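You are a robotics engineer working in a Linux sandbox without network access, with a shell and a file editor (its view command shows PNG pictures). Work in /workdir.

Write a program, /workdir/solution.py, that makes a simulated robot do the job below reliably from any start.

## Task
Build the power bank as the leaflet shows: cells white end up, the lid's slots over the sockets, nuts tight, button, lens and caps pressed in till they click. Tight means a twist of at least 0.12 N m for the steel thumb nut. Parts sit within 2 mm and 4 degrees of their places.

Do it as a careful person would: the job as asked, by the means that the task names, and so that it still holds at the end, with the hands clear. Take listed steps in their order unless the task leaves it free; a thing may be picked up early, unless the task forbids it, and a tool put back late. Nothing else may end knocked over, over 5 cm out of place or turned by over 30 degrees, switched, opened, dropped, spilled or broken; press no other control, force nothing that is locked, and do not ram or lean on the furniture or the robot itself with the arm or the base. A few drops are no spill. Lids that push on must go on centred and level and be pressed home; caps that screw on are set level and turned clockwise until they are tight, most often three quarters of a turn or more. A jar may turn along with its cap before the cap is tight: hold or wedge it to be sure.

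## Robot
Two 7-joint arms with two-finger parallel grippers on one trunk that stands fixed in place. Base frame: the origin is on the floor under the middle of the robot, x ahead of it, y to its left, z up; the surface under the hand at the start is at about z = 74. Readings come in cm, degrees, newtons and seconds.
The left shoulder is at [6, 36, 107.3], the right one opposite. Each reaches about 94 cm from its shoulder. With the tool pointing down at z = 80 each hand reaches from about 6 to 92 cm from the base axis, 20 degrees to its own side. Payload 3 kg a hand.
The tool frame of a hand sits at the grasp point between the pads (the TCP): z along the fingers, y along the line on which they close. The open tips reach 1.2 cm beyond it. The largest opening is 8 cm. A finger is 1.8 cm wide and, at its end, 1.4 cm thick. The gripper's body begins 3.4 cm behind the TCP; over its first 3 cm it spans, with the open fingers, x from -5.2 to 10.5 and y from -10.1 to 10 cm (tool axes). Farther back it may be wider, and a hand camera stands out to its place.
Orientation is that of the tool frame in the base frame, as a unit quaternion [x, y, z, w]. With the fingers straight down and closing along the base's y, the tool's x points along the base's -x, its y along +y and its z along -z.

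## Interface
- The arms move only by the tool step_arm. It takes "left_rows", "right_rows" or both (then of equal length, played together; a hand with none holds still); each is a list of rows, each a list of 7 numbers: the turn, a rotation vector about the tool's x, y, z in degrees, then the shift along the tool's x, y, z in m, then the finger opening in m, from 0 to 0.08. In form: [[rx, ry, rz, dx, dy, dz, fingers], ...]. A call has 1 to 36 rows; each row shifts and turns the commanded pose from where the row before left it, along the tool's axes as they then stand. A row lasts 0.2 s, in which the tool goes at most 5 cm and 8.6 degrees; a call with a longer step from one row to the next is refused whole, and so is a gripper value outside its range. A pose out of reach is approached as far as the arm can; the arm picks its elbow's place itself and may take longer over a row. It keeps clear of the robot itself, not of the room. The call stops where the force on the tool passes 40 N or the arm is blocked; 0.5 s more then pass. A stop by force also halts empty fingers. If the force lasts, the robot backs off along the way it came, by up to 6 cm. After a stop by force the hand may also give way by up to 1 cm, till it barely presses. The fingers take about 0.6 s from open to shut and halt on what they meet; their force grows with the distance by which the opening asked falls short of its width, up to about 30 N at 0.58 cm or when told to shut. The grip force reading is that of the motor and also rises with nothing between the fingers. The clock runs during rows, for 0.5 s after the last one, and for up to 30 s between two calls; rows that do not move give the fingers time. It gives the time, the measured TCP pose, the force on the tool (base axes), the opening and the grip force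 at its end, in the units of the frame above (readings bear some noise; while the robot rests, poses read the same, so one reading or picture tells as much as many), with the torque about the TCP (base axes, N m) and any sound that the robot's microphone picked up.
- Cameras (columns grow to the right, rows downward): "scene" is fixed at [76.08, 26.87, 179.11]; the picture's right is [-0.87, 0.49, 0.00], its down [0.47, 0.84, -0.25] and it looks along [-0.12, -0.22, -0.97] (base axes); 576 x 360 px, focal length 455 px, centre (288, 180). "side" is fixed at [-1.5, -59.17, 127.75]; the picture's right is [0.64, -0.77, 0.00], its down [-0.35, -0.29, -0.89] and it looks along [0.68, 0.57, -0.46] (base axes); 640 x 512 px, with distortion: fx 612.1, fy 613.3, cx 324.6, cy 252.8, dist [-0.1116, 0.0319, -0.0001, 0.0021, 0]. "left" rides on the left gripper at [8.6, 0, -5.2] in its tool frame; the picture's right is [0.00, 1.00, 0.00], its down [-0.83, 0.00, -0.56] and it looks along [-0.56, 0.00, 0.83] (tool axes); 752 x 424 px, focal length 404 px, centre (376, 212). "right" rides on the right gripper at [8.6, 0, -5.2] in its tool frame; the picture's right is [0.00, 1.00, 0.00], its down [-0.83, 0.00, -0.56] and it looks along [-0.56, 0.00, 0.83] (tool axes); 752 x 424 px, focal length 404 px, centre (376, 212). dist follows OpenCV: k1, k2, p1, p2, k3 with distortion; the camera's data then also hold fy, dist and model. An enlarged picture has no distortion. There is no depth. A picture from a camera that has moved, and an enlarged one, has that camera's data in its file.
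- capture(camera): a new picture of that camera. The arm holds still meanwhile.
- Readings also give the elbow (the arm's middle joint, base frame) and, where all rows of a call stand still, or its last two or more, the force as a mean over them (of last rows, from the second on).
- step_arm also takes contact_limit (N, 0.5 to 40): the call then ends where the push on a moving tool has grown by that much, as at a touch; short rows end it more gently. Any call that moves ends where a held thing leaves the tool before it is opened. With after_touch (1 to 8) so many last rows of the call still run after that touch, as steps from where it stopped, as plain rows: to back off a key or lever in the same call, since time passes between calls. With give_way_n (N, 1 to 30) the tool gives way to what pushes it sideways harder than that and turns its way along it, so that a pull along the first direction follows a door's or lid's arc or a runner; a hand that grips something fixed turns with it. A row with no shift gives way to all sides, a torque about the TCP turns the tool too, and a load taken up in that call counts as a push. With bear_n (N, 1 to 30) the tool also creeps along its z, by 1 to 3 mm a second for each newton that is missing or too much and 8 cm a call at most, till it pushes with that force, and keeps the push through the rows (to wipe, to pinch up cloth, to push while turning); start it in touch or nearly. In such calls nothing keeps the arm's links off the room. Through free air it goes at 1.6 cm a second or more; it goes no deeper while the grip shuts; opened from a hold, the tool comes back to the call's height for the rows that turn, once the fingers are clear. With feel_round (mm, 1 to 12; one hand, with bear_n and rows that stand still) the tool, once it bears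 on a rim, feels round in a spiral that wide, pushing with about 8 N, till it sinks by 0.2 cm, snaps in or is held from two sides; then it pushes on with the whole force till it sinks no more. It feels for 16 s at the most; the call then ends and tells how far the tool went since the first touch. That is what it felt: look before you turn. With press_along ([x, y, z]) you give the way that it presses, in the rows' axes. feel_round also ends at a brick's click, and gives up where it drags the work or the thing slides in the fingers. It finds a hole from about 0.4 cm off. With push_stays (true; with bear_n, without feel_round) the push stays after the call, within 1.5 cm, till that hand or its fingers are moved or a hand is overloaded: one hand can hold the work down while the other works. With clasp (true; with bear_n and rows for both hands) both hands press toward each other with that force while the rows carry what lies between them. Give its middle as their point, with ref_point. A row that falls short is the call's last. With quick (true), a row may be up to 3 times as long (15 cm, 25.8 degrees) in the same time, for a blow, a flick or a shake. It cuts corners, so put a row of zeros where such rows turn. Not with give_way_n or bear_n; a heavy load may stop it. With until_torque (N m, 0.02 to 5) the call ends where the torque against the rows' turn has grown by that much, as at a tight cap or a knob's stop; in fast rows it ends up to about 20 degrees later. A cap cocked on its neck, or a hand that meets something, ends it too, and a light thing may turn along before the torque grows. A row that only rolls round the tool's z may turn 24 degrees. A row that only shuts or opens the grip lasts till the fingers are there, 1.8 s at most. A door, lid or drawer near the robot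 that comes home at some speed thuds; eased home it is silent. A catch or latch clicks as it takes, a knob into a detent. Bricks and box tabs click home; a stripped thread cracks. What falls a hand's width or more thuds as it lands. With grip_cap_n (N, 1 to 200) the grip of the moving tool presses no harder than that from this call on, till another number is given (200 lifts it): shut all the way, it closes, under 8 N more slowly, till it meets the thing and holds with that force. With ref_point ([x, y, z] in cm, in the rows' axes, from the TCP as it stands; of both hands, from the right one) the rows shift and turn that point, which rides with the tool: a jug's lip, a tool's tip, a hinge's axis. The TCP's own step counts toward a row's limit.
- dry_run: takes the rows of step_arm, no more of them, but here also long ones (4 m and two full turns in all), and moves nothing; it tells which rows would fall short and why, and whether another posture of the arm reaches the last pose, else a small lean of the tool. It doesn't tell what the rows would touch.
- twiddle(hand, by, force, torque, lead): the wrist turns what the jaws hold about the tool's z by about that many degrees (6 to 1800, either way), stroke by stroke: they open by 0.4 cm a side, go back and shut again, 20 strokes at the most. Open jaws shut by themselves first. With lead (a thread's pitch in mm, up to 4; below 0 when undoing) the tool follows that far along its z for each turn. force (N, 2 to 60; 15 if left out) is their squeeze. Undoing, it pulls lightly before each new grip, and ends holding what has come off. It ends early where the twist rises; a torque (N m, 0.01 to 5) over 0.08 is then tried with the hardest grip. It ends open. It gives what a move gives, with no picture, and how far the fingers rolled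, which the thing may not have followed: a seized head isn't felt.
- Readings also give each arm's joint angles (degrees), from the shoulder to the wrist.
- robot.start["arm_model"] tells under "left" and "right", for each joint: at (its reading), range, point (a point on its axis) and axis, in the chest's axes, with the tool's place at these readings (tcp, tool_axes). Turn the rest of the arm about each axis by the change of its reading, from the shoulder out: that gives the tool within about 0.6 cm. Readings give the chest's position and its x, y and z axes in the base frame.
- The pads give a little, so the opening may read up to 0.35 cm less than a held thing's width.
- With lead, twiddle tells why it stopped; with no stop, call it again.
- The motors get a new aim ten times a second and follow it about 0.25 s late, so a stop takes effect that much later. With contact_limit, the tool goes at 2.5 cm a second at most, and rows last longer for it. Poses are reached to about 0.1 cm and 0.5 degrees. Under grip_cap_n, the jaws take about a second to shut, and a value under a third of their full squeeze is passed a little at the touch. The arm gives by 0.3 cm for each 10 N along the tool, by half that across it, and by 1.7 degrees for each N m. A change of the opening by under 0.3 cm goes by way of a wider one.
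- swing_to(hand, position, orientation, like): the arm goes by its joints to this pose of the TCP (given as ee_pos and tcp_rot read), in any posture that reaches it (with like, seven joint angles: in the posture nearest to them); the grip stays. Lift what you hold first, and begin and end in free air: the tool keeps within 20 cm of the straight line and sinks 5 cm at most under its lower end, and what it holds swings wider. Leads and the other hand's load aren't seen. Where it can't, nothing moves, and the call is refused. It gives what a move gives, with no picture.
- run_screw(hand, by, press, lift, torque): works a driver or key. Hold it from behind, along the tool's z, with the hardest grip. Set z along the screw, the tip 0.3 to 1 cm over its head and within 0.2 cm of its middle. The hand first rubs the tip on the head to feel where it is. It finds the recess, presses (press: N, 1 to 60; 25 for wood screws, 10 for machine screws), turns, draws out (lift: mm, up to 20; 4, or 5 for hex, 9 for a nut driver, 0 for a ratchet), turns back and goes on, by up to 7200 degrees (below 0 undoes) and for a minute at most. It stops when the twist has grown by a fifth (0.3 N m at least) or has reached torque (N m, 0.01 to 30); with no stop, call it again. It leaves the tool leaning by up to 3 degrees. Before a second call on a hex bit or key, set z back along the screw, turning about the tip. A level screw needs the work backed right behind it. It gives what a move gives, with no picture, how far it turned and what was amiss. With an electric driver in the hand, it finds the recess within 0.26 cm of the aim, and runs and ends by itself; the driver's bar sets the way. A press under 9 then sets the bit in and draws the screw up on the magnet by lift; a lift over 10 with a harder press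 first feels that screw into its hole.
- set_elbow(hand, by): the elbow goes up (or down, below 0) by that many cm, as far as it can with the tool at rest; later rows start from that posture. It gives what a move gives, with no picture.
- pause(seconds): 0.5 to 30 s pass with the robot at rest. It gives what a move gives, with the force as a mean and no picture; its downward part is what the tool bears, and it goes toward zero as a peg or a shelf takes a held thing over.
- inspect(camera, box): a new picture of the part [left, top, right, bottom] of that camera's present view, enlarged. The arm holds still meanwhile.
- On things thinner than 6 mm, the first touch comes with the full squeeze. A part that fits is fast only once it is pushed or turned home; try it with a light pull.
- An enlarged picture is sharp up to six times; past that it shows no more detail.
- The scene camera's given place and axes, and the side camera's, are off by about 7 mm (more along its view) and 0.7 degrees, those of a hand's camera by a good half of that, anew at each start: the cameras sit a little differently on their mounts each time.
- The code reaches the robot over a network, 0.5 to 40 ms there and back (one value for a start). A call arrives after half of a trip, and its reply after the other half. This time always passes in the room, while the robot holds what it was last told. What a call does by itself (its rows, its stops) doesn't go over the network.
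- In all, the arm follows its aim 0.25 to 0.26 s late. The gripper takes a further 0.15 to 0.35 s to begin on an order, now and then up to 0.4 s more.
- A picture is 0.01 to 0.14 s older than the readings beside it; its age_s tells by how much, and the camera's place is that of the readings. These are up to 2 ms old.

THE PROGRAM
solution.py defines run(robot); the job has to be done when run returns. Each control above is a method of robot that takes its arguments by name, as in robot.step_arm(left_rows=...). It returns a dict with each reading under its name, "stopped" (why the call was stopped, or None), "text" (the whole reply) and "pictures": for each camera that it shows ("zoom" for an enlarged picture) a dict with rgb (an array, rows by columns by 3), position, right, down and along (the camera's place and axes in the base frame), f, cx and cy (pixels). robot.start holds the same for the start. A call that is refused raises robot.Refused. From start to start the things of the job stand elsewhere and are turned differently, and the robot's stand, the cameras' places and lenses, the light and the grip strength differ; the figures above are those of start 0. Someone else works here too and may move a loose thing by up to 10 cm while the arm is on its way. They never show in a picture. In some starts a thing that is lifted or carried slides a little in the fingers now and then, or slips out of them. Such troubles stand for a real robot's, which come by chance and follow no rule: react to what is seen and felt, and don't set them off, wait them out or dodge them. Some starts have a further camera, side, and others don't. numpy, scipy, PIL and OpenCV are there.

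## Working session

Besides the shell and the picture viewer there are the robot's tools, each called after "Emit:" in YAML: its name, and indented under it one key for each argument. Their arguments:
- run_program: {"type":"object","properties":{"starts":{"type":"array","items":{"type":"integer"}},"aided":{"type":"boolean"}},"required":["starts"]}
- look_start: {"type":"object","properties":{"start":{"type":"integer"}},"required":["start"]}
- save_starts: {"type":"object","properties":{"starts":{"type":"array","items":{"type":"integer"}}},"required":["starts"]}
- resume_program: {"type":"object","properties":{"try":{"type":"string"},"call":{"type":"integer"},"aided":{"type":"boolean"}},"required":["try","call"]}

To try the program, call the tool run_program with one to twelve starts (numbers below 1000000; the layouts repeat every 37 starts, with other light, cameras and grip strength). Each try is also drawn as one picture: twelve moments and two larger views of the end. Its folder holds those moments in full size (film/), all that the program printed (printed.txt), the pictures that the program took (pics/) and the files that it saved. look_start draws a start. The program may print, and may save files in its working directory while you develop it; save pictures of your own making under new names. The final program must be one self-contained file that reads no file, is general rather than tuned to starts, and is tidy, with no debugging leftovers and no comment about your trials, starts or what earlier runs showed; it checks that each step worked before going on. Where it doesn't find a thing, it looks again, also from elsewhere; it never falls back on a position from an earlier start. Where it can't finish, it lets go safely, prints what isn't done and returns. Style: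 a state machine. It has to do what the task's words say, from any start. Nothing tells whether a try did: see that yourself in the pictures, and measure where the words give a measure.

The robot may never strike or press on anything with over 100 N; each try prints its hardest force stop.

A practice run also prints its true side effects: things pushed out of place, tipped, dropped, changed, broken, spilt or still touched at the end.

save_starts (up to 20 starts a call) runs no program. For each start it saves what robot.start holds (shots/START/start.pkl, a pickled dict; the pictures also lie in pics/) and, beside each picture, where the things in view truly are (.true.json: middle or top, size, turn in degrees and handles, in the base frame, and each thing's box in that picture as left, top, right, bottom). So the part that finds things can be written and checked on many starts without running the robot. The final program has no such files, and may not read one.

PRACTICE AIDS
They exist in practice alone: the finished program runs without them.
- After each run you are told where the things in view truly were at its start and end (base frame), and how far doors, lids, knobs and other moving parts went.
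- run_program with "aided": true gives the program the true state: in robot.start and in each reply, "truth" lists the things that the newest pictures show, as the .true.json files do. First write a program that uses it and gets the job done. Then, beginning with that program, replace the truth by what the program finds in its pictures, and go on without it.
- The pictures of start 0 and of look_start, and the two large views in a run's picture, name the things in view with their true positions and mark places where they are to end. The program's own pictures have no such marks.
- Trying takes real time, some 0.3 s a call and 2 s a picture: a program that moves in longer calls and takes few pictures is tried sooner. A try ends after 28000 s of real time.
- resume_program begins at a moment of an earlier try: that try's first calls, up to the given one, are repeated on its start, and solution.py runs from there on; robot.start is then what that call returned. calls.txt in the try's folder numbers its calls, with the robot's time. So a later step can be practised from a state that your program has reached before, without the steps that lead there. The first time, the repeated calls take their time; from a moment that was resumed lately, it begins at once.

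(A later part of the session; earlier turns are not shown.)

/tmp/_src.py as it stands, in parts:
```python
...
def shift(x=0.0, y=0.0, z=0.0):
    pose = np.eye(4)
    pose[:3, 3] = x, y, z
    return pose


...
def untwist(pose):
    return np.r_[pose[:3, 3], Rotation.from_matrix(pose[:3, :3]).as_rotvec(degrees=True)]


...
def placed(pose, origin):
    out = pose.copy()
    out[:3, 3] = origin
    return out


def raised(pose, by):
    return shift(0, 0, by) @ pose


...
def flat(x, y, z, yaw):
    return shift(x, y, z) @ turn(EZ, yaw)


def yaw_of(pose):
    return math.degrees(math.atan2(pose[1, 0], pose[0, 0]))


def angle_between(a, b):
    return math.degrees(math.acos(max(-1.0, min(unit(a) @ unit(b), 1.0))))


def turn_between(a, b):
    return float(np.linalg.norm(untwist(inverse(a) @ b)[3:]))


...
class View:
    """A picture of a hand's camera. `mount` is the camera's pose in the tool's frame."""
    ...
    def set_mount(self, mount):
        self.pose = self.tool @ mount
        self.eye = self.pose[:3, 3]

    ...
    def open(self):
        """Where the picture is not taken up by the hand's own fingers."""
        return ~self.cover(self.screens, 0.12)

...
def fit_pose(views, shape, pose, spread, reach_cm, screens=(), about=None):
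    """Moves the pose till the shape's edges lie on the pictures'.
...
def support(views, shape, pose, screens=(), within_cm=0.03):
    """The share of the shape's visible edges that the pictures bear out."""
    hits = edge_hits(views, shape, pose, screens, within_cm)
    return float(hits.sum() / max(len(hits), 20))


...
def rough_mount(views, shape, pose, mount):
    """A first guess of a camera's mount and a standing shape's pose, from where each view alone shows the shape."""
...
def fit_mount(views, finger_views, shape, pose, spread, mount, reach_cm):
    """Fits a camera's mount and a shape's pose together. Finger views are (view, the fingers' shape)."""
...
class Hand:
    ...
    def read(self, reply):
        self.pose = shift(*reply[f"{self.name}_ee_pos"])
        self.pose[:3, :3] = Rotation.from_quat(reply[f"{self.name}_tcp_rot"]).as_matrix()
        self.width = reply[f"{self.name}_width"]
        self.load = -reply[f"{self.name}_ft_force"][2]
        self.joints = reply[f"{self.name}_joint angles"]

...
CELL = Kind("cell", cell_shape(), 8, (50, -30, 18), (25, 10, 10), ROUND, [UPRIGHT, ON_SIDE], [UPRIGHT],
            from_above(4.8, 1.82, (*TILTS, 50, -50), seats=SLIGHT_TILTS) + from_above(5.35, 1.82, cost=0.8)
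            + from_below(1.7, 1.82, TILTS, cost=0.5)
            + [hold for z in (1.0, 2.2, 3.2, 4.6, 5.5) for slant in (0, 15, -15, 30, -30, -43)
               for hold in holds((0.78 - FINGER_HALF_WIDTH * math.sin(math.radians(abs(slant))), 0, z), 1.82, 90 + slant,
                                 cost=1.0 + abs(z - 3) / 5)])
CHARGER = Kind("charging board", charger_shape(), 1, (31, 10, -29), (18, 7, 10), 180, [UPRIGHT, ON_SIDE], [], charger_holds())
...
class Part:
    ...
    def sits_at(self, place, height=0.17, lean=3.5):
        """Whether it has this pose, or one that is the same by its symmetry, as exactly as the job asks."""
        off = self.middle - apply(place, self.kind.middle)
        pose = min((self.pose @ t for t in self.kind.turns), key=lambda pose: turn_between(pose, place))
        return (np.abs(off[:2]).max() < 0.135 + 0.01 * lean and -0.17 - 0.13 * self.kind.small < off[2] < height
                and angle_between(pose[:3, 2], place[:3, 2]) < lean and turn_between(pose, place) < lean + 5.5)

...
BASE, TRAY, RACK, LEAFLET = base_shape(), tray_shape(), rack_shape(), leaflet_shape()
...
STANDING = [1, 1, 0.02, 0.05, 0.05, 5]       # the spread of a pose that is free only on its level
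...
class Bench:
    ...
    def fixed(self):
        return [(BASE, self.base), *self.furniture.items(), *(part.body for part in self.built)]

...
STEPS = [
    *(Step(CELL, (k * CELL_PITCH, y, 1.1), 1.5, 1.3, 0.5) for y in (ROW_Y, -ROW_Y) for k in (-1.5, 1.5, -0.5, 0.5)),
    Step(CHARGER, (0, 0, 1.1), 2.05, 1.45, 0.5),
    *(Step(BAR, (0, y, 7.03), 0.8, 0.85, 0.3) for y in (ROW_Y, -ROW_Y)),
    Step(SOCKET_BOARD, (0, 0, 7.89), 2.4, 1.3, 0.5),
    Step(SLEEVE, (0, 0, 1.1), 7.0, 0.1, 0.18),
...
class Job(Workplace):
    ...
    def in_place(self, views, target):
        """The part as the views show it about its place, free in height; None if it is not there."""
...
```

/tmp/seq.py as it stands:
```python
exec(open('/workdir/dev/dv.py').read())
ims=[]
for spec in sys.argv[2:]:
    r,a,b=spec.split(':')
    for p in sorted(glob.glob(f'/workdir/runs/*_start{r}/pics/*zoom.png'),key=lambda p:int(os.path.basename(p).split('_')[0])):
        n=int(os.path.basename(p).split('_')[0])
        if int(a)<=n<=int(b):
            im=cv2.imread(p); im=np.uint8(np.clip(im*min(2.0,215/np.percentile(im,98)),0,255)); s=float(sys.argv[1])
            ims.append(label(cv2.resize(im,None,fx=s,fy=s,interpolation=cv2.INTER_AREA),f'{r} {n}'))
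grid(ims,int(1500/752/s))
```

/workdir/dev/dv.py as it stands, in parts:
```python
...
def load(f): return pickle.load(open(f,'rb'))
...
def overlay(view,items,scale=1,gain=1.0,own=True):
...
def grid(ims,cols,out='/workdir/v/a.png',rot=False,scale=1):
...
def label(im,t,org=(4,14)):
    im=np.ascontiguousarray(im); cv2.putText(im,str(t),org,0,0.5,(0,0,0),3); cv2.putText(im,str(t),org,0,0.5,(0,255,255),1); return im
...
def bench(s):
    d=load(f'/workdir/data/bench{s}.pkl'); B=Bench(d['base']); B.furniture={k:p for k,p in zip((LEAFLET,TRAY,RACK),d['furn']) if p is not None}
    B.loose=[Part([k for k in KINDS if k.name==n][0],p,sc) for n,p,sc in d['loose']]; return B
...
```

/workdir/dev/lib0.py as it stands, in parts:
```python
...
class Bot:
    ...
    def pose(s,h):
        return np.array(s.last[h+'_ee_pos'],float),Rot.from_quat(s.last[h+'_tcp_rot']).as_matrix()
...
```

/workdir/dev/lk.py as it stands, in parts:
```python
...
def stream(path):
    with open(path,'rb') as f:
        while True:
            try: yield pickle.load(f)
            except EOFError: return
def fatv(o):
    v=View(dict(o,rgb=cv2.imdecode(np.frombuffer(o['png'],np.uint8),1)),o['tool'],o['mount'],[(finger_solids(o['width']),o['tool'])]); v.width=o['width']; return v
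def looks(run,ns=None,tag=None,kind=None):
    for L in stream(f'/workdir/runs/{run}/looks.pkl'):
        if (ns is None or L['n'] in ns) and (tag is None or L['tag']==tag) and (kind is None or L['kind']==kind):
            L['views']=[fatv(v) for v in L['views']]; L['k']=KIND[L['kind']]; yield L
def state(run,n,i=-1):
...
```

View /workdir/v/b.png

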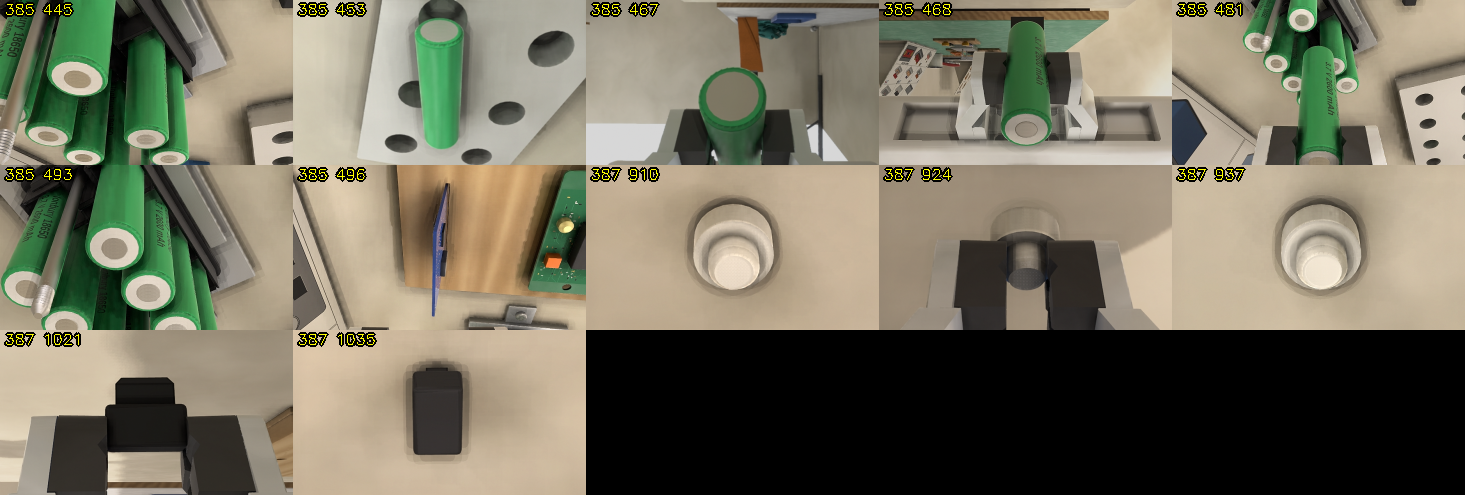

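View /workdir/v/a.png

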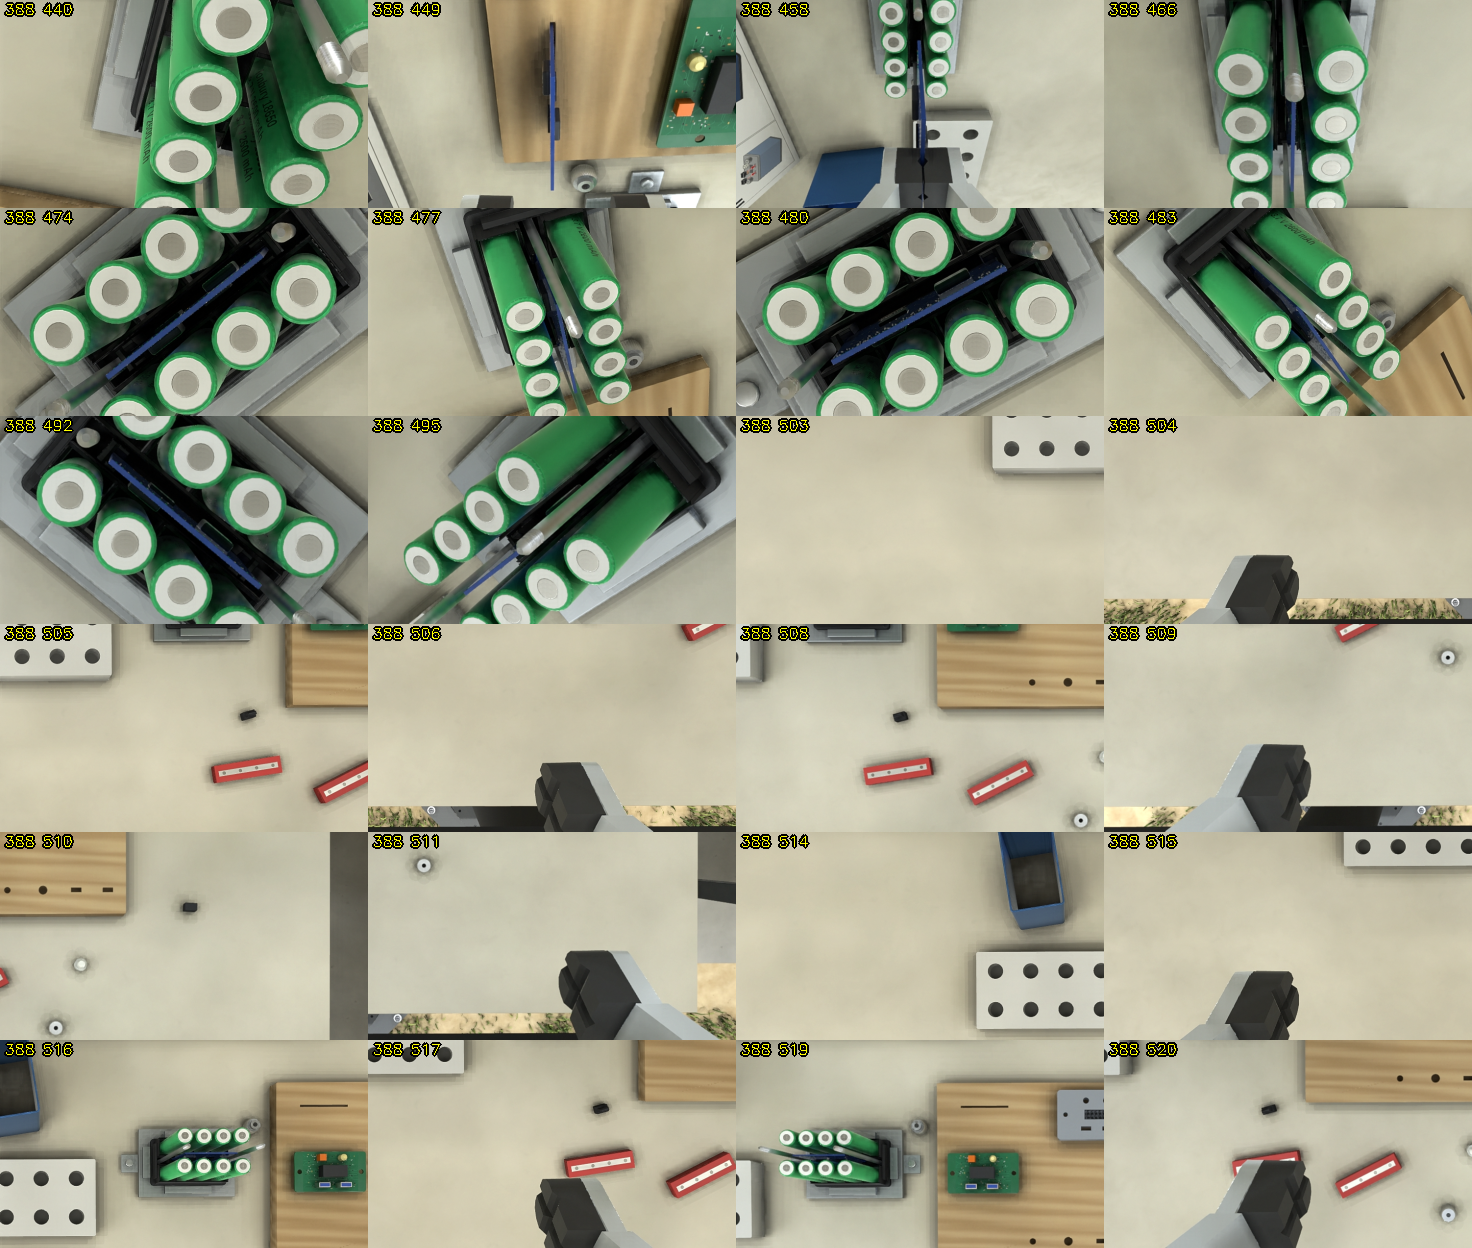

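```bash
cd /workdir && export OMP_NUM_THREADS=1; cat > /tmp/t15.py <<'E'
exec(open('/workdir/dev/lk.py').read().split("if __name__")[0])
runs=[r for r in sorted(os.listdir('runs')) if r>='052' and os.path.exists(f'runs/{r}/looks.pkl')]
for run in runs[int(sys.argv[1])::2]:
    for L in stream(f'runs/{run}/looks.pkl'):
        if L['tag']=='place' and L['kind']=='charging board':
            V=[fatv(v) for v in L['views']]; J=state(run,L['n']-1); T=Part(CHARGER,L['before']); s=J.in_place(V,T) if V else None
            print(run[-3:],L['n'],len(V),None if s is None else f"{s.score:.2f} {int(s.sits_at(T.pose))} {(s.middle-T.middle).round(2)} lean{angle_between(s.pose[:3,2],T.pose[:3,2]):.1f} turn{turn_between(s.pose,T.pose):.1f}",flush=True)
E
(python3 /tmp/t15.py 0 > /tmp/o0.txt 2>&1 & python3 /tmp/t15.py 1 > /tmp/o1.txt 2>&1; wait); sort /tmp/o0.txt /tmp/o1.txt | paste - - | cut -c1-150; grep -n "def charger_shape" -A12 src/c_models.py; python3 /tmp/seq.py .39 385:500:530 387:860:905 387:975:1019
```

```text
327 695 1 0.71 1 [ 0.03 -0.02 -0.05] lean0.5 turn0.6	328 431 1 0.84 1 [-0.06  0.03 -0.08] lean0.9 turn0.9
329 480 1 0.73 1 [-0.09 -0.01 -0.07] lean0.5 turn0.5	330 493 1 0.86 0 [ 0.06  0.   -0.21] lean0.7 turn0.8
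330 504 2 0.46 0 [ 0.05  0.11 -0.34] lean0.8 turn1.4	331 384 1 0.70 1 [-0.09 -0.02  0.04] lean0.4 turn0.5
332 538 1 0.84 1 [-0.03 -0.04  0.08] lean0.4 turn0.5	333 629 1 0.58 1 [0.04 0.03 0.05] lean0.8 turn0.9
335 412 1 0.60 1 [-0.04 -0.    0.12] lean0.3 turn0.4	336 860 1 0.67 1 [ 0.07 -0.04  0.13] lean1.0 turn1.1
337 795 1 0.45 0 [ 0.01 -0.01  0.72] lean0.1 turn0.7	337 801 2 0.48 0 [ 0.09  0.02 -0.21] lean0.6 turn0.8
338 443 1 0.83 1 [-0.02 -0.08  0.06] lean1.2 turn1.2	339 505 1 0.70 1 [ 0.04  0.06 -0.1 ] lean0.9 turn1.0
340 410 1 0.76 1 [-0.02  0.05 -0.15] lean1.0 turn1.0	341 439 1 0.44 1 [-0.    0.    0.09] lean0.5 turn1.7
342 414 1 0.60 1 [ 0.02  0.02 -0.11] lean0.8 turn0.8	343 367 1 0.78 1 [ 0.04 -0.04 -0.01] lean0.6 turn0.7
344 619 1 0.80 1 [-0.02 -0.02  0.  ] lean0.5 turn0.5	345 443 1 0.66 1 [-0.04  0.06 -0.12] lean1.2 turn1.2
346 478 1 0.80 1 [-0.04 -0.06 -0.03] lean0.7 turn0.7	347 489 1 0.77 1 [ 0.05 -0.02 -0.01] lean0.5 turn0.5
348 403 1 0.54 1 [ 0.09  0.05 -0.03] lean0.8 turn0.8	349 419 1 0.59 1 [ 0.06 -0.01 -0.04] lean0.1 turn0.3
350 423 1 0.68 1 [ 0.07 -0.01 -0.04] lean0.5 turn0.5	351 397 1 0.57 1 [ 0.09  0.02 -0.06] lean0.3 turn0.4
352 398 1 0.65 1 [-0.01 -0.01 -0.03] lean1.8 turn1.8	353 512 1 0.61 1 [-0.06 -0.02 -0.11] lean0.4 turn0.7
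354 785 1 0.90 1 [ 0.02  0.03 -0.03] lean1.7 turn1.7	355 387 1 0.81 1 [-0.02  0.03 -0.  ] lean0.8 turn0.8
356 472 1 0.77 1 [-0.04 -0.02  0.01] lean0.5 turn0.5	357 351 1 0.62 1 [-0.08  0.   -0.06] lean0.8 turn0.8
358 371 1 0.54 1 [-0.01  0.02 -0.03] lean0.5 turn0.5	359 419 1 0.82 1 [-0.08 -0.05 -0.02] lean0.9 turn0.9
360 519 1 0.49 1 [-0.06  0.02 -0.04] lean0.5 turn2.8	361 423 1 0.84 1 [-0.01 -0.07 -0.  ] lean1.1 turn1.1
362 408 1 0.51 1 [-0.02  0.03  0.01] lean1.1 turn1.9	363 364 1 0.84 1 [ 0.    0.01 -0.11] lean1.7 turn1.7
364 484 1 0.65 1 [0.03 0.02 0.14] lean0.3 turn0.4	373 412 1 0.59 1 [-0.08 -0.   -0.12] lean1.4 turn1.4
374 371 1 0.58 1 [-0.04 -0.01 -0.07] lean0.1 turn0.2	375 427 1 0.81 1 [ 0.01 -0.02  0.05] lean0.4 turn0.4
376 452 1 0.79 1 [ 0.04  0.02 -0.03] lean0.6 turn0.6	377 401 1 0.74 1 [-0.09 -0.03 -0.01] lean1.2 turn1.2
378 483 1 0.80 1 [-0.06 -0.01 -0.01] lean0.2 turn0.3	379 389 1 0.56 1 [-0.03  0.03 -0.12] lean0.4 turn0.4
380 466 1 0.80 1 [-0.08 -0.04 -0.  ] lean0.9 turn0.9	381 441 1 0.83 1 [ 0.03 -0.01  0.05] lean0.4 turn0.4
78:def charger_shape():
79-    shape = Shape(0.15).box(0, 0, 0, 6.0, 5.78, 0.15)
80-    for s in (-1, 1):
81-        shape.box(s * 1.3, s * 0.23, 2.6, 3.8, 1.2, 0.3).box(-s * 0.9, s * 0.14, 2.72, 3.72, 1.0, 0.12)
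82-        shape.line((-2.1, s * 0.08, 0.77), (2.1, s * 0.08, 0.77))
83-    return shape
84-
85-
86-def bar_shape():
87-    shape = Shape(0.15).box(0, 0, 0, 0.86, 8.49, 2.2).rectangle(0, 0, 0.86, 7.6, 0.715)
88-    for k in range(4):
89-        shape.circle((k - 1.5) * CELL_PITCH, 0, 0.86, 0.213)
90-    return shape
```

View /workdir/v/a.png

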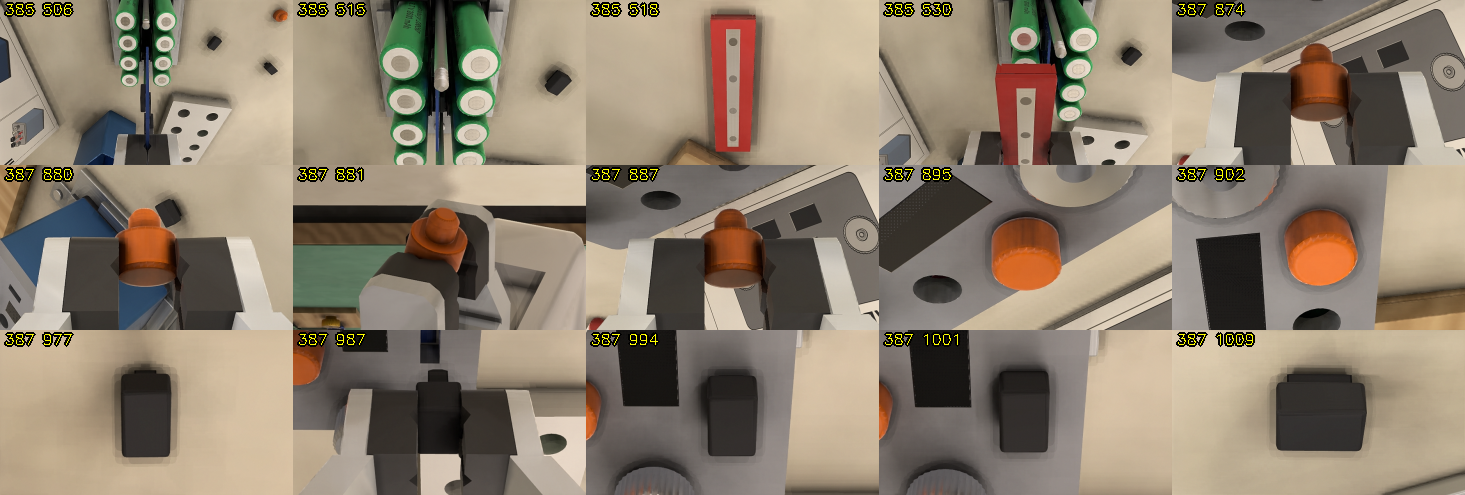

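```bash
cd /workdir && export OMP_NUM_THREADS=1; grep -n "^class View" -A32 src/d_vision.py | cut -c1-150; grep -n "^def fit_pose" -A22 src/d_vision.py | cut -c1-150; grep -n "def cell_shape" -A5 src/c_models.py; grep -n "def moved" -A14 src/b_shapes.py
```

```text
11:class View:
12-    """A picture of a hand's camera. `mount` is the camera's pose in the tool's frame."""
13-
14-    def __init__(self, picture, tool, mount, screens=()):
15-        self.rgb = np.ascontiguousarray(picture["rgb"])
16-        self.f = float(picture["f"])
17-        self.centre = np.array([picture["cx"], picture["cy"]], float) - 0.5
18-        self.size = np.array(self.rgb.shape[1::-1])
19-        self.tool = tool
20-        self.screens = list(screens)    # (shape, pose) of what stands in the way, such as the fingers
21-        self.gain = np.ones(3, np.float32)
22-        self.set_mount(mount)
23-
24-    def set_mount(self, mount):
25-        self.pose = self.tool @ mount
26-        self.eye = self.pose[:3, 3]
27-
28-    @property
29-    @lru_cache(8)
30-    def lab(self):
31-        return cv2.cvtColor(cv2.GaussianBlur(self.rgb.astype(np.float32) / 255, (0, 0), 0.7), cv2.COLOR_RGB2Lab)
32-
33-    def balance(self, furniture):
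34-        """Takes the colour cast out of `colours`, by the bare table."""
35-        bare = self.open & ~self.cover(furniture, 0.5)
36-        if bare.mean() > 0.03:
37-            self.gain = np.float32(TABLE_COLOUR / np.maximum(np.median(self.rgb[bare], axis=0), 20))
38-
39-    def colours(self, pixels=None):
40-        """The Lab colours at these pixels, or of the whole picture at half its size."""
41-        small = cv2.pyrDown(self.rgb)
42-        rgb = small if pixels is None else self.sample(pixels[None] / 2, small)
43-        return cv2.cvtColor(np.minimum(rgb * self.gain / 255, 1), cv2.COLOR_RGB2Lab)
193:def fit_pose(views, shape, pose, spread, reach_cm, screens=(), about=None):
194-    """Moves the pose till the shape's edges lie on the pictures'.
195-
196-    `spread` is how far it may be off at first, as shifts and turns of the frame `about` (its own if left out).
197-    """
198-    first = pivot = pose if about is None else about
199-    link = inverse(pose) @ pivot
200-    carry = np.kron(np.eye(2), link[:3, :3])
201-    carry[:3, 3:] = np.radians(np.cross(link[:3, 3], link[:3, :3].T).T)
202-    for reach in narrowing(reach_cm):
203-        matches = [match_edges(view, shape, pivot @ inverse(link), reach, screens) for view in views]
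204-        pivot = pivot @ twist(robust_step(matches, [m.by_thing @ carry for m in matches],
205-                                          untwist(inverse(first) @ pivot), np.asarray(spread, float), reach))
206-    return pivot @ inverse(link)
207-
208-
209-def edge_hits(views, shape, pose, screens=(), within_cm=0.03):
210-    return np.concatenate([match_edges(view, shape, pose, 2 * within_cm, screens).hits(within_cm) for view in views])
211-
212-
213-def support(views, shape, pose, screens=(), within_cm=0.03):
214-    """The share of the shape's visible edges that the pictures bear out."""
215-    hits = edge_hits(views, shape, pose, screens, within_cm)
73:def cell_shape():
74-    shape = Shape(0.12).barrel(0, 0, 0, 0.1, 0.77, 0.908, rims=(1, 0)).barrel(0, 0, 0.1, 6.4, 0.908, rims=(0, 0))
75-    return shape.barrel(0, 0, 6.4, 6.5, 0.908, 0.758, rims=(0, 1)).circle(0, 0, 6.5, 0.397)
76-
77-
78-def charger_shape():
82:    def moved(self, pose):
83-        """The same shape, which must have no barrels, in another frame."""
84-        self.points, self.skin = apply(pose, self.points), apply(pose, self.skin)
85-        self.tangents = self.tangents @ pose[:3, :3].T
86-        self.corners = [apply(pose, corners) for corners in self.corners]
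87-        self.solids = [(normals @ pose[:3, :3].T, offsets + normals @ pose[:3, :3].T @ pose[:3, 3])
88-                       for normals, offsets in self.solids]
89-        return self
90-
91-    @cached_property
92-    def ball(self):
93-        """The centre and the radius of a ball round the finished shape."""
94-        centre = (self.skin.min(0) + self.skin.max(0)) / 2
95-        return centre, float(np.linalg.norm(self.skin - centre, axis=1).max()) + 0.1
96-
```

```bash
cd /workdir && export OMP_NUM_THREADS=1; grep -n "^def rough_mount" -A22 src/d_vision.py | cut -c1-150; grep -n "^def fit_mount" -A26 src/d_vision.py | cut -c1-150; ls runs/058_start388/pics | grep png | sort -n | awk -F_ '$1>30&&$1<95' | tr '\n' ' '
```

```text
294:def rough_mount(views, shape, pose, mount):
295-    """A first guess of a camera's mount and a standing shape's pose, from where each view alone shows the shape."""
296-    marks = np.vstack(shape.corners)[::7]
297-    seen = []
298-    for view in views:
299-        view.set_mount(mount)
300-        fits = [fit_pose([view], shape, guess, [0.3, 0.3, 0.3, 0.5, 0.5, 2], 0.2)
301-                for guess in sweep([view], shape, [pose], 1.8, 0.12, 2)]
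302-        seen.append(view.project(apply(max(fits, key=lambda fit: support([view], shape, fit, within_cm=0.05)), marks)))
303-
304-    def misses(x):
305-        moved = apply(pose @ flat(x[0], x[1], 0, x[2]), marks)
306-        for view in views:
307-            view.set_mount(mount @ twist(x[3:]))
308-        return np.concatenate([x[3:] / 0.4, *((view.project(moved) - pixels).ravel() / view.scale(pose[:3, 3]) / 0.2
309-                                              for view, pixels in zip(views, seen))])
310-
311-    x = least_squares(misses, np.zeros(9), loss="soft_l1", f_scale=0.5).x
312-    return pose @ flat(x[0], x[1], 0, x[2]), mount @ twist(x[3:])
313-
314-
315-def fit_mount(views, finger_views, shape, pose, spread, mount, reach_cm):
316-    """Fits a camera's mount and a shape's pose together. Finger views are (view, the fingers' shape)."""
315:def fit_mount(views, finger_views, shape, pose, spread, mount, reach_cm):
316-    """Fits a camera's mount and a shape's pose together. Finger views are (view, the fingers' shape)."""
317-    first_pose, first_mount = pose, mount
318-    for reach in narrowing(reach_cm):
319-        for view in [*views, *(view for view, _ in finger_views)]:
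320-            view.set_mount(mount)
321-        of_shape = [match_edges(view, shape, pose, reach) for view in views]
322-        of_fingers = [match_edges(view, fingers, view.tool, reach / 2) for view, fingers in finger_views]
323-        columns = [np.c_[m.by_thing, m.by_camera] for m in of_shape]
324-        columns += [np.c_[0 * m.by_thing, m.by_camera] for m in of_fingers]
325-        offset = np.r_[untwist(inverse(first_pose) @ pose), untwist(inverse(first_mount) @ mount)]
326-        step = robust_step(of_shape + of_fingers, columns, offset, np.r_[spread, [0.5] * 6], reach)
327-        pose, mount = pose @ twist(step[:6]), mount @ twist(step[6:])
328-    for view in [*views, *(view for view, _ in finger_views)]:
329-        view.set_mount(mount)
330-    return pose, mount
331-
332-
031_zoom.png 032_zoom.png 033_zoom.png 034_zoom.png 041_zoom.png 045_zoom.png 048_zoom.png 052_zoom.png 055_zoom.png 056_zoom.png 065_zoom.png 068_zoom.png 072_zoom.png 075_zoom.png 079_zoom.png 080_zoom.png 085_zoom.png 091_zoom.png 
```

```bash
cd /workdir && export OMP_NUM_THREADS=1; cat > /tmp/t16.py <<'E'
exec(open('/workdir/dev/lk.py').read().split("if __name__")[0])
import json
def V(n,r='058_start388'):
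    p=f'runs/{r}/pics/{n:03d}_zoom'; d=json.load(open(p+'.json')); T=shift(*d['position']); T[:3,:3]=Rotation.from_matrix(np.array([d['right'],d['down'],d['along']]).T).as_matrix()
    return View(dict(d,rgb=cv2.imread(p+'.png')[:,:,::-1]),T,np.eye(4))
base=flat(69,5,74,-90); M={}
for h,ns in(('L',(41,45,48,52,55)),('R',(65,68,72,75,79))):
    vs=[V(n) for n in ns]; b,m=rough_mount(vs,BASE,base,np.eye(4)); b,m=fit_mount(vs,[],BASE,b,STANDING,m,.2); M[h]=m; print(h,b[:3,3].round(2),round(yaw_of(b),2),untwist(m).round(2),round(support(vs,BASE,b),2))
J=state('057_start374',370); J.datum=J.bench.base=base; J.bench.furniture={}; J.bench.built=[Part(CELL,base@shift(*s.place)) for s in STEPS[:8]]
T=Part(CHARGER,base@shift(0,0,1.1)); ims=[]
for ns in((466,),(474,477),(480,483),(492,495)):
    vs=[V(n) for n in ns]; sc={}
    for h in M:
        for v in vs: v.set_mount(M[h])
        sc[h]=sum(support(vs,CELL.shape,p.pose,J.bench.fixed(),.06) for p in J.bench.built)
    h=max(sc,key=sc.get)
    for v in vs: v.set_mount(M[h])
    s=J.in_place(vs,T)
    print(ns,h,{k:round(x,1) for k,x in sc.items()},None if s is None else f"{s.score:.2f} {int(s.sits_at(T.pose))} {(s.middle-T.middle).round(2)} lean{angle_between(s.pose[:3,2],T.pose[:3,2]):.1f} turn{turn_between(s.pose,T.pose):.1f}")
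    ims+=[label(overlay(v,[(CHARGER.shape,(s or T).pose)],gain=1.5),ns) for v in vs]
pickle.dump(M,open('/tmp/m388.pkl','wb'))
grid(ims[:3],2,scale=.9)
E
python3 /tmp/t16.py
```

```text
L [68.98  5.06 74.01] -90.03 [ 0.18 -0.34 -0.33  0.06 -0.15  0.11] 0.85
R [69.02  4.94 74.02] -89.94 [-0.39  0.27  0.12 -0.53 -0.07  0.11] 0.76
(466,) L {'L': 0.0, 'R': 0.0} 0.51 1 [-0.1   0.01 -0.  ] lean0.2 turn0.7
(474, 477) L {'L': 0.0, 'R': 0.0} 0.46 1 [ 0.03  0.02 -0.02] lean1.1 turn2.4
(480, 483) L {'L': 0.0, 'R': 0.0} 0.76 1 [-0.05  0.04  0.09] lean1.0 turn1.0
(492, 495) L {'L': 0.0, 'R': 0.0} None
```

View /workdir/v/a.png

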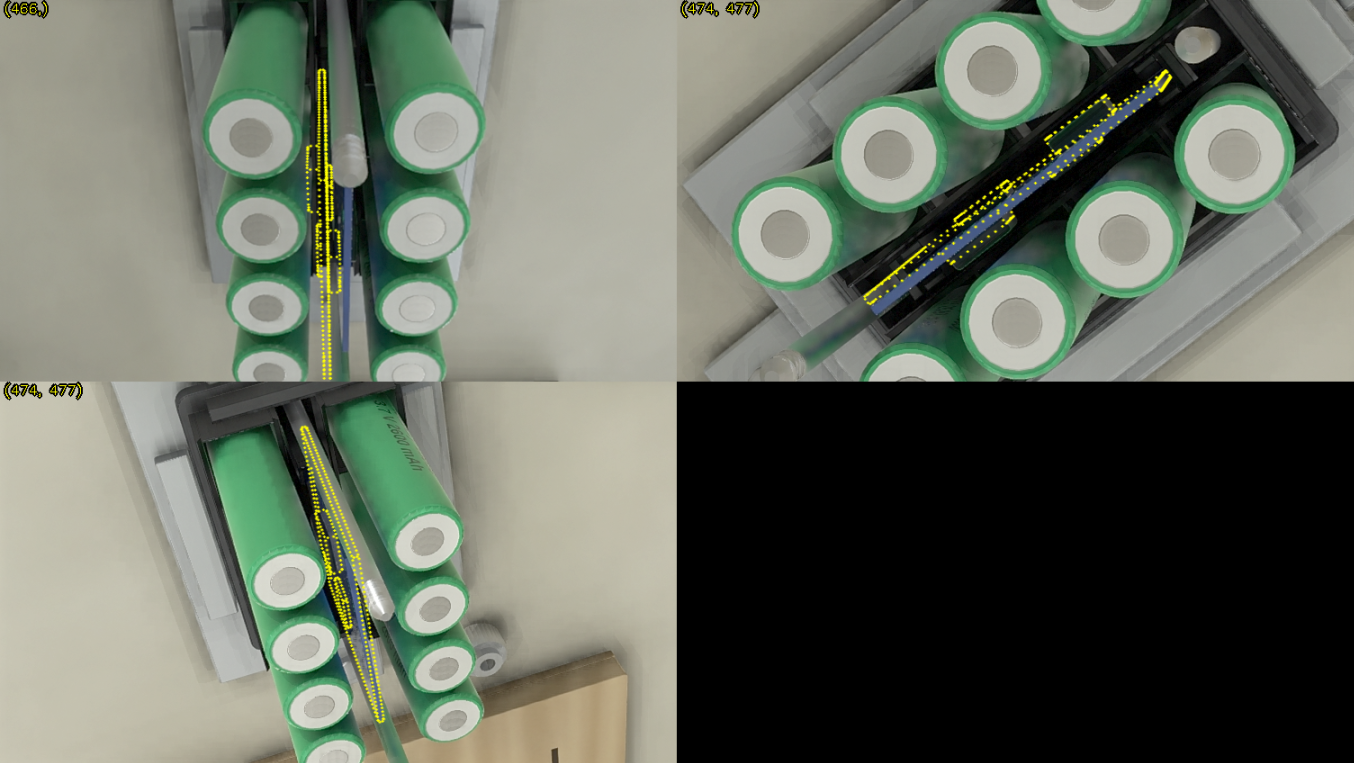

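```bash
cd /workdir && export OMP_NUM_THREADS=1; python3 - <<'E'
s=open('/tmp/t16.py').read()
a=s.index('for ns in((466'); 
s=s[:a]+'''
for ns in((466,),(474,477),(480,483),(492,495)):
  vs=[V(n) for n in ns]
  for h in M:
    for v in vs: v.set_mount(M[h])
    c=np.mean([support(vs,CELL.shape,p.pose,[q.body for q in J.bench.built if q is not p],.08) for p in J.bench.built]); out=[]
    for rise in(0,.35,.7):
        guess=raised(T.pose,rise); pose=fit_pose(vs,CHARGER.shape,guess,[0.06,0.06,0.25,1.5,1.5,1.5],0.25,J.bench.fixed(),about=placed(J.datum,guess[:3,3])); s=Part(CHARGER,pose)
        out.append(f"{support(vs,CHARGER.shape,pose,J.bench.fixed(),.04):.2f} {int(s.sits_at(T.pose))} {(s.middle-T.middle).round(2)} l{angle_between(s.pose[:3,2],T.pose[:3,2]):.1f}")
    print(ns,h,round(c,2),' | '.join(out))
'''
open('/tmp/t16.py','w').write(s)
E
python3 /tmp/t16.py
```

```text
L [68.98  5.06 74.01] -90.03 [ 0.18 -0.34 -0.33  0.06 -0.15  0.11] 0.85
R [69.02  4.94 74.02] -89.94 [-0.39  0.27  0.12 -0.53 -0.07  0.11] 0.76
(466,) L 0.41 0.51 1 [-0.1   0.01 -0.  ] l0.2 | 0.49 0 [-0.11  0.03  0.45] l0.4 | 0.41 0 [0.01 0.01 0.7 ] l0.3
(466,) R 0.48 0.75 1 [-0.14  0.07 -0.09] l2.3 | 0.78 0 [-0.12  0.02  0.32] l2.1 | 0.74 0 [-0.11  0.01  0.66] l2.1
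(474, 477) L 0.98 0.46 1 [ 0.03  0.02 -0.02] l1.1 | 0.46 0 [0.03 0.   0.28] l1.1 | 0.48 0 [0.02 0.06 0.69] l1.2
(474, 477) R 0.32 0.35 1 [-0.01  0.04 -0.06] l0.8 | 0.39 0 [-0.02  0.02  0.3 ] l0.6 | 0.37 0 [-0.01  0.02  0.64] l0.9
(480, 483) L 0.84 0.76 1 [-0.05  0.04  0.09] l1.0 | 0.60 0 [-0.05  0.04  0.7 ] l0.4 | 0.57 0 [-0.06  0.04  0.74] l0.5
(480, 483) R 0.32 0.40 1 [ 0.04 -0.02 -0.09] l0.3 | 0.41 0 [ 0.03 -0.04  0.4 ] l0.9 | 0.39 0 [ 0.05 -0.03  0.59] l0.6
(492, 495) L 0.36 0.35 1 [-0.04  0.01 -0.04] l1.2 | 0.35 0 [-0.03  0.02  0.3 ] l0.9 | 0.40 0 [-0.04 -0.    0.69] l1.6
(492, 495) R 0.66 0.89 1 [-0.01 -0.07  0.04] l1.1 | 0.88 1 [-0.01 -0.07  0.06] l1.1 | 0.61 0 [-0.1  -0.05  0.26] l1.1
```

```bash
cd /workdir && md5sum solution.py && cat src/*.py | md5sum && wc -l solution.py && ls src && ls /tmp/*.py | head -50
```

```text
93285da4a02f34d67f0f178ac7927e67  solution.py
93285da4a02f34d67f0f178ac7927e67  -
2672 solution.py
a_geometry.py
b_shapes.py
c_models.py
d_vision.py
e_robot.py
f_kinds.py
g_finding.py
h_room.py
i_plan.py
j_looking.py
k_job.py
/tmp/_src.py
/tmp/a.py
/tmp/before.py
/tmp/c.py
/tmp/dr.py
/tmp/e.py
/tmp/e1.py
/tmp/e2.py
/tmp/e3.py
/tmp/e4.py
/tmp/e5.py
/tmp/ends.py
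/tmp/fin.py
/tmp/lidtop.py
/tmp/nutside.py
/tmp/o.py
/tmp/ph.py
/tmp/picks.py
/tmp/picks2.py
/tmp/seq.py
/tmp/snat.py
/tmp/t.py
/tmp/t1.py
/tmp/t10.py
/tmp/t11.py
/tmp/t12.py
/tmp/t13.py
/tmp/t14.py
/tmp/t15.py
/tmp/t16.py
/tmp/t2.py
/tmp/t3.py
/tmp/t4.py
/tmp/t5.py
/tmp/t5b.py
/tmp/t6.py
/tmp/t7.py
/tmp/t8.py
/tmp/t9.py
/tmp/way.py
/tmp/way2.py
/tmp/ys.py
```

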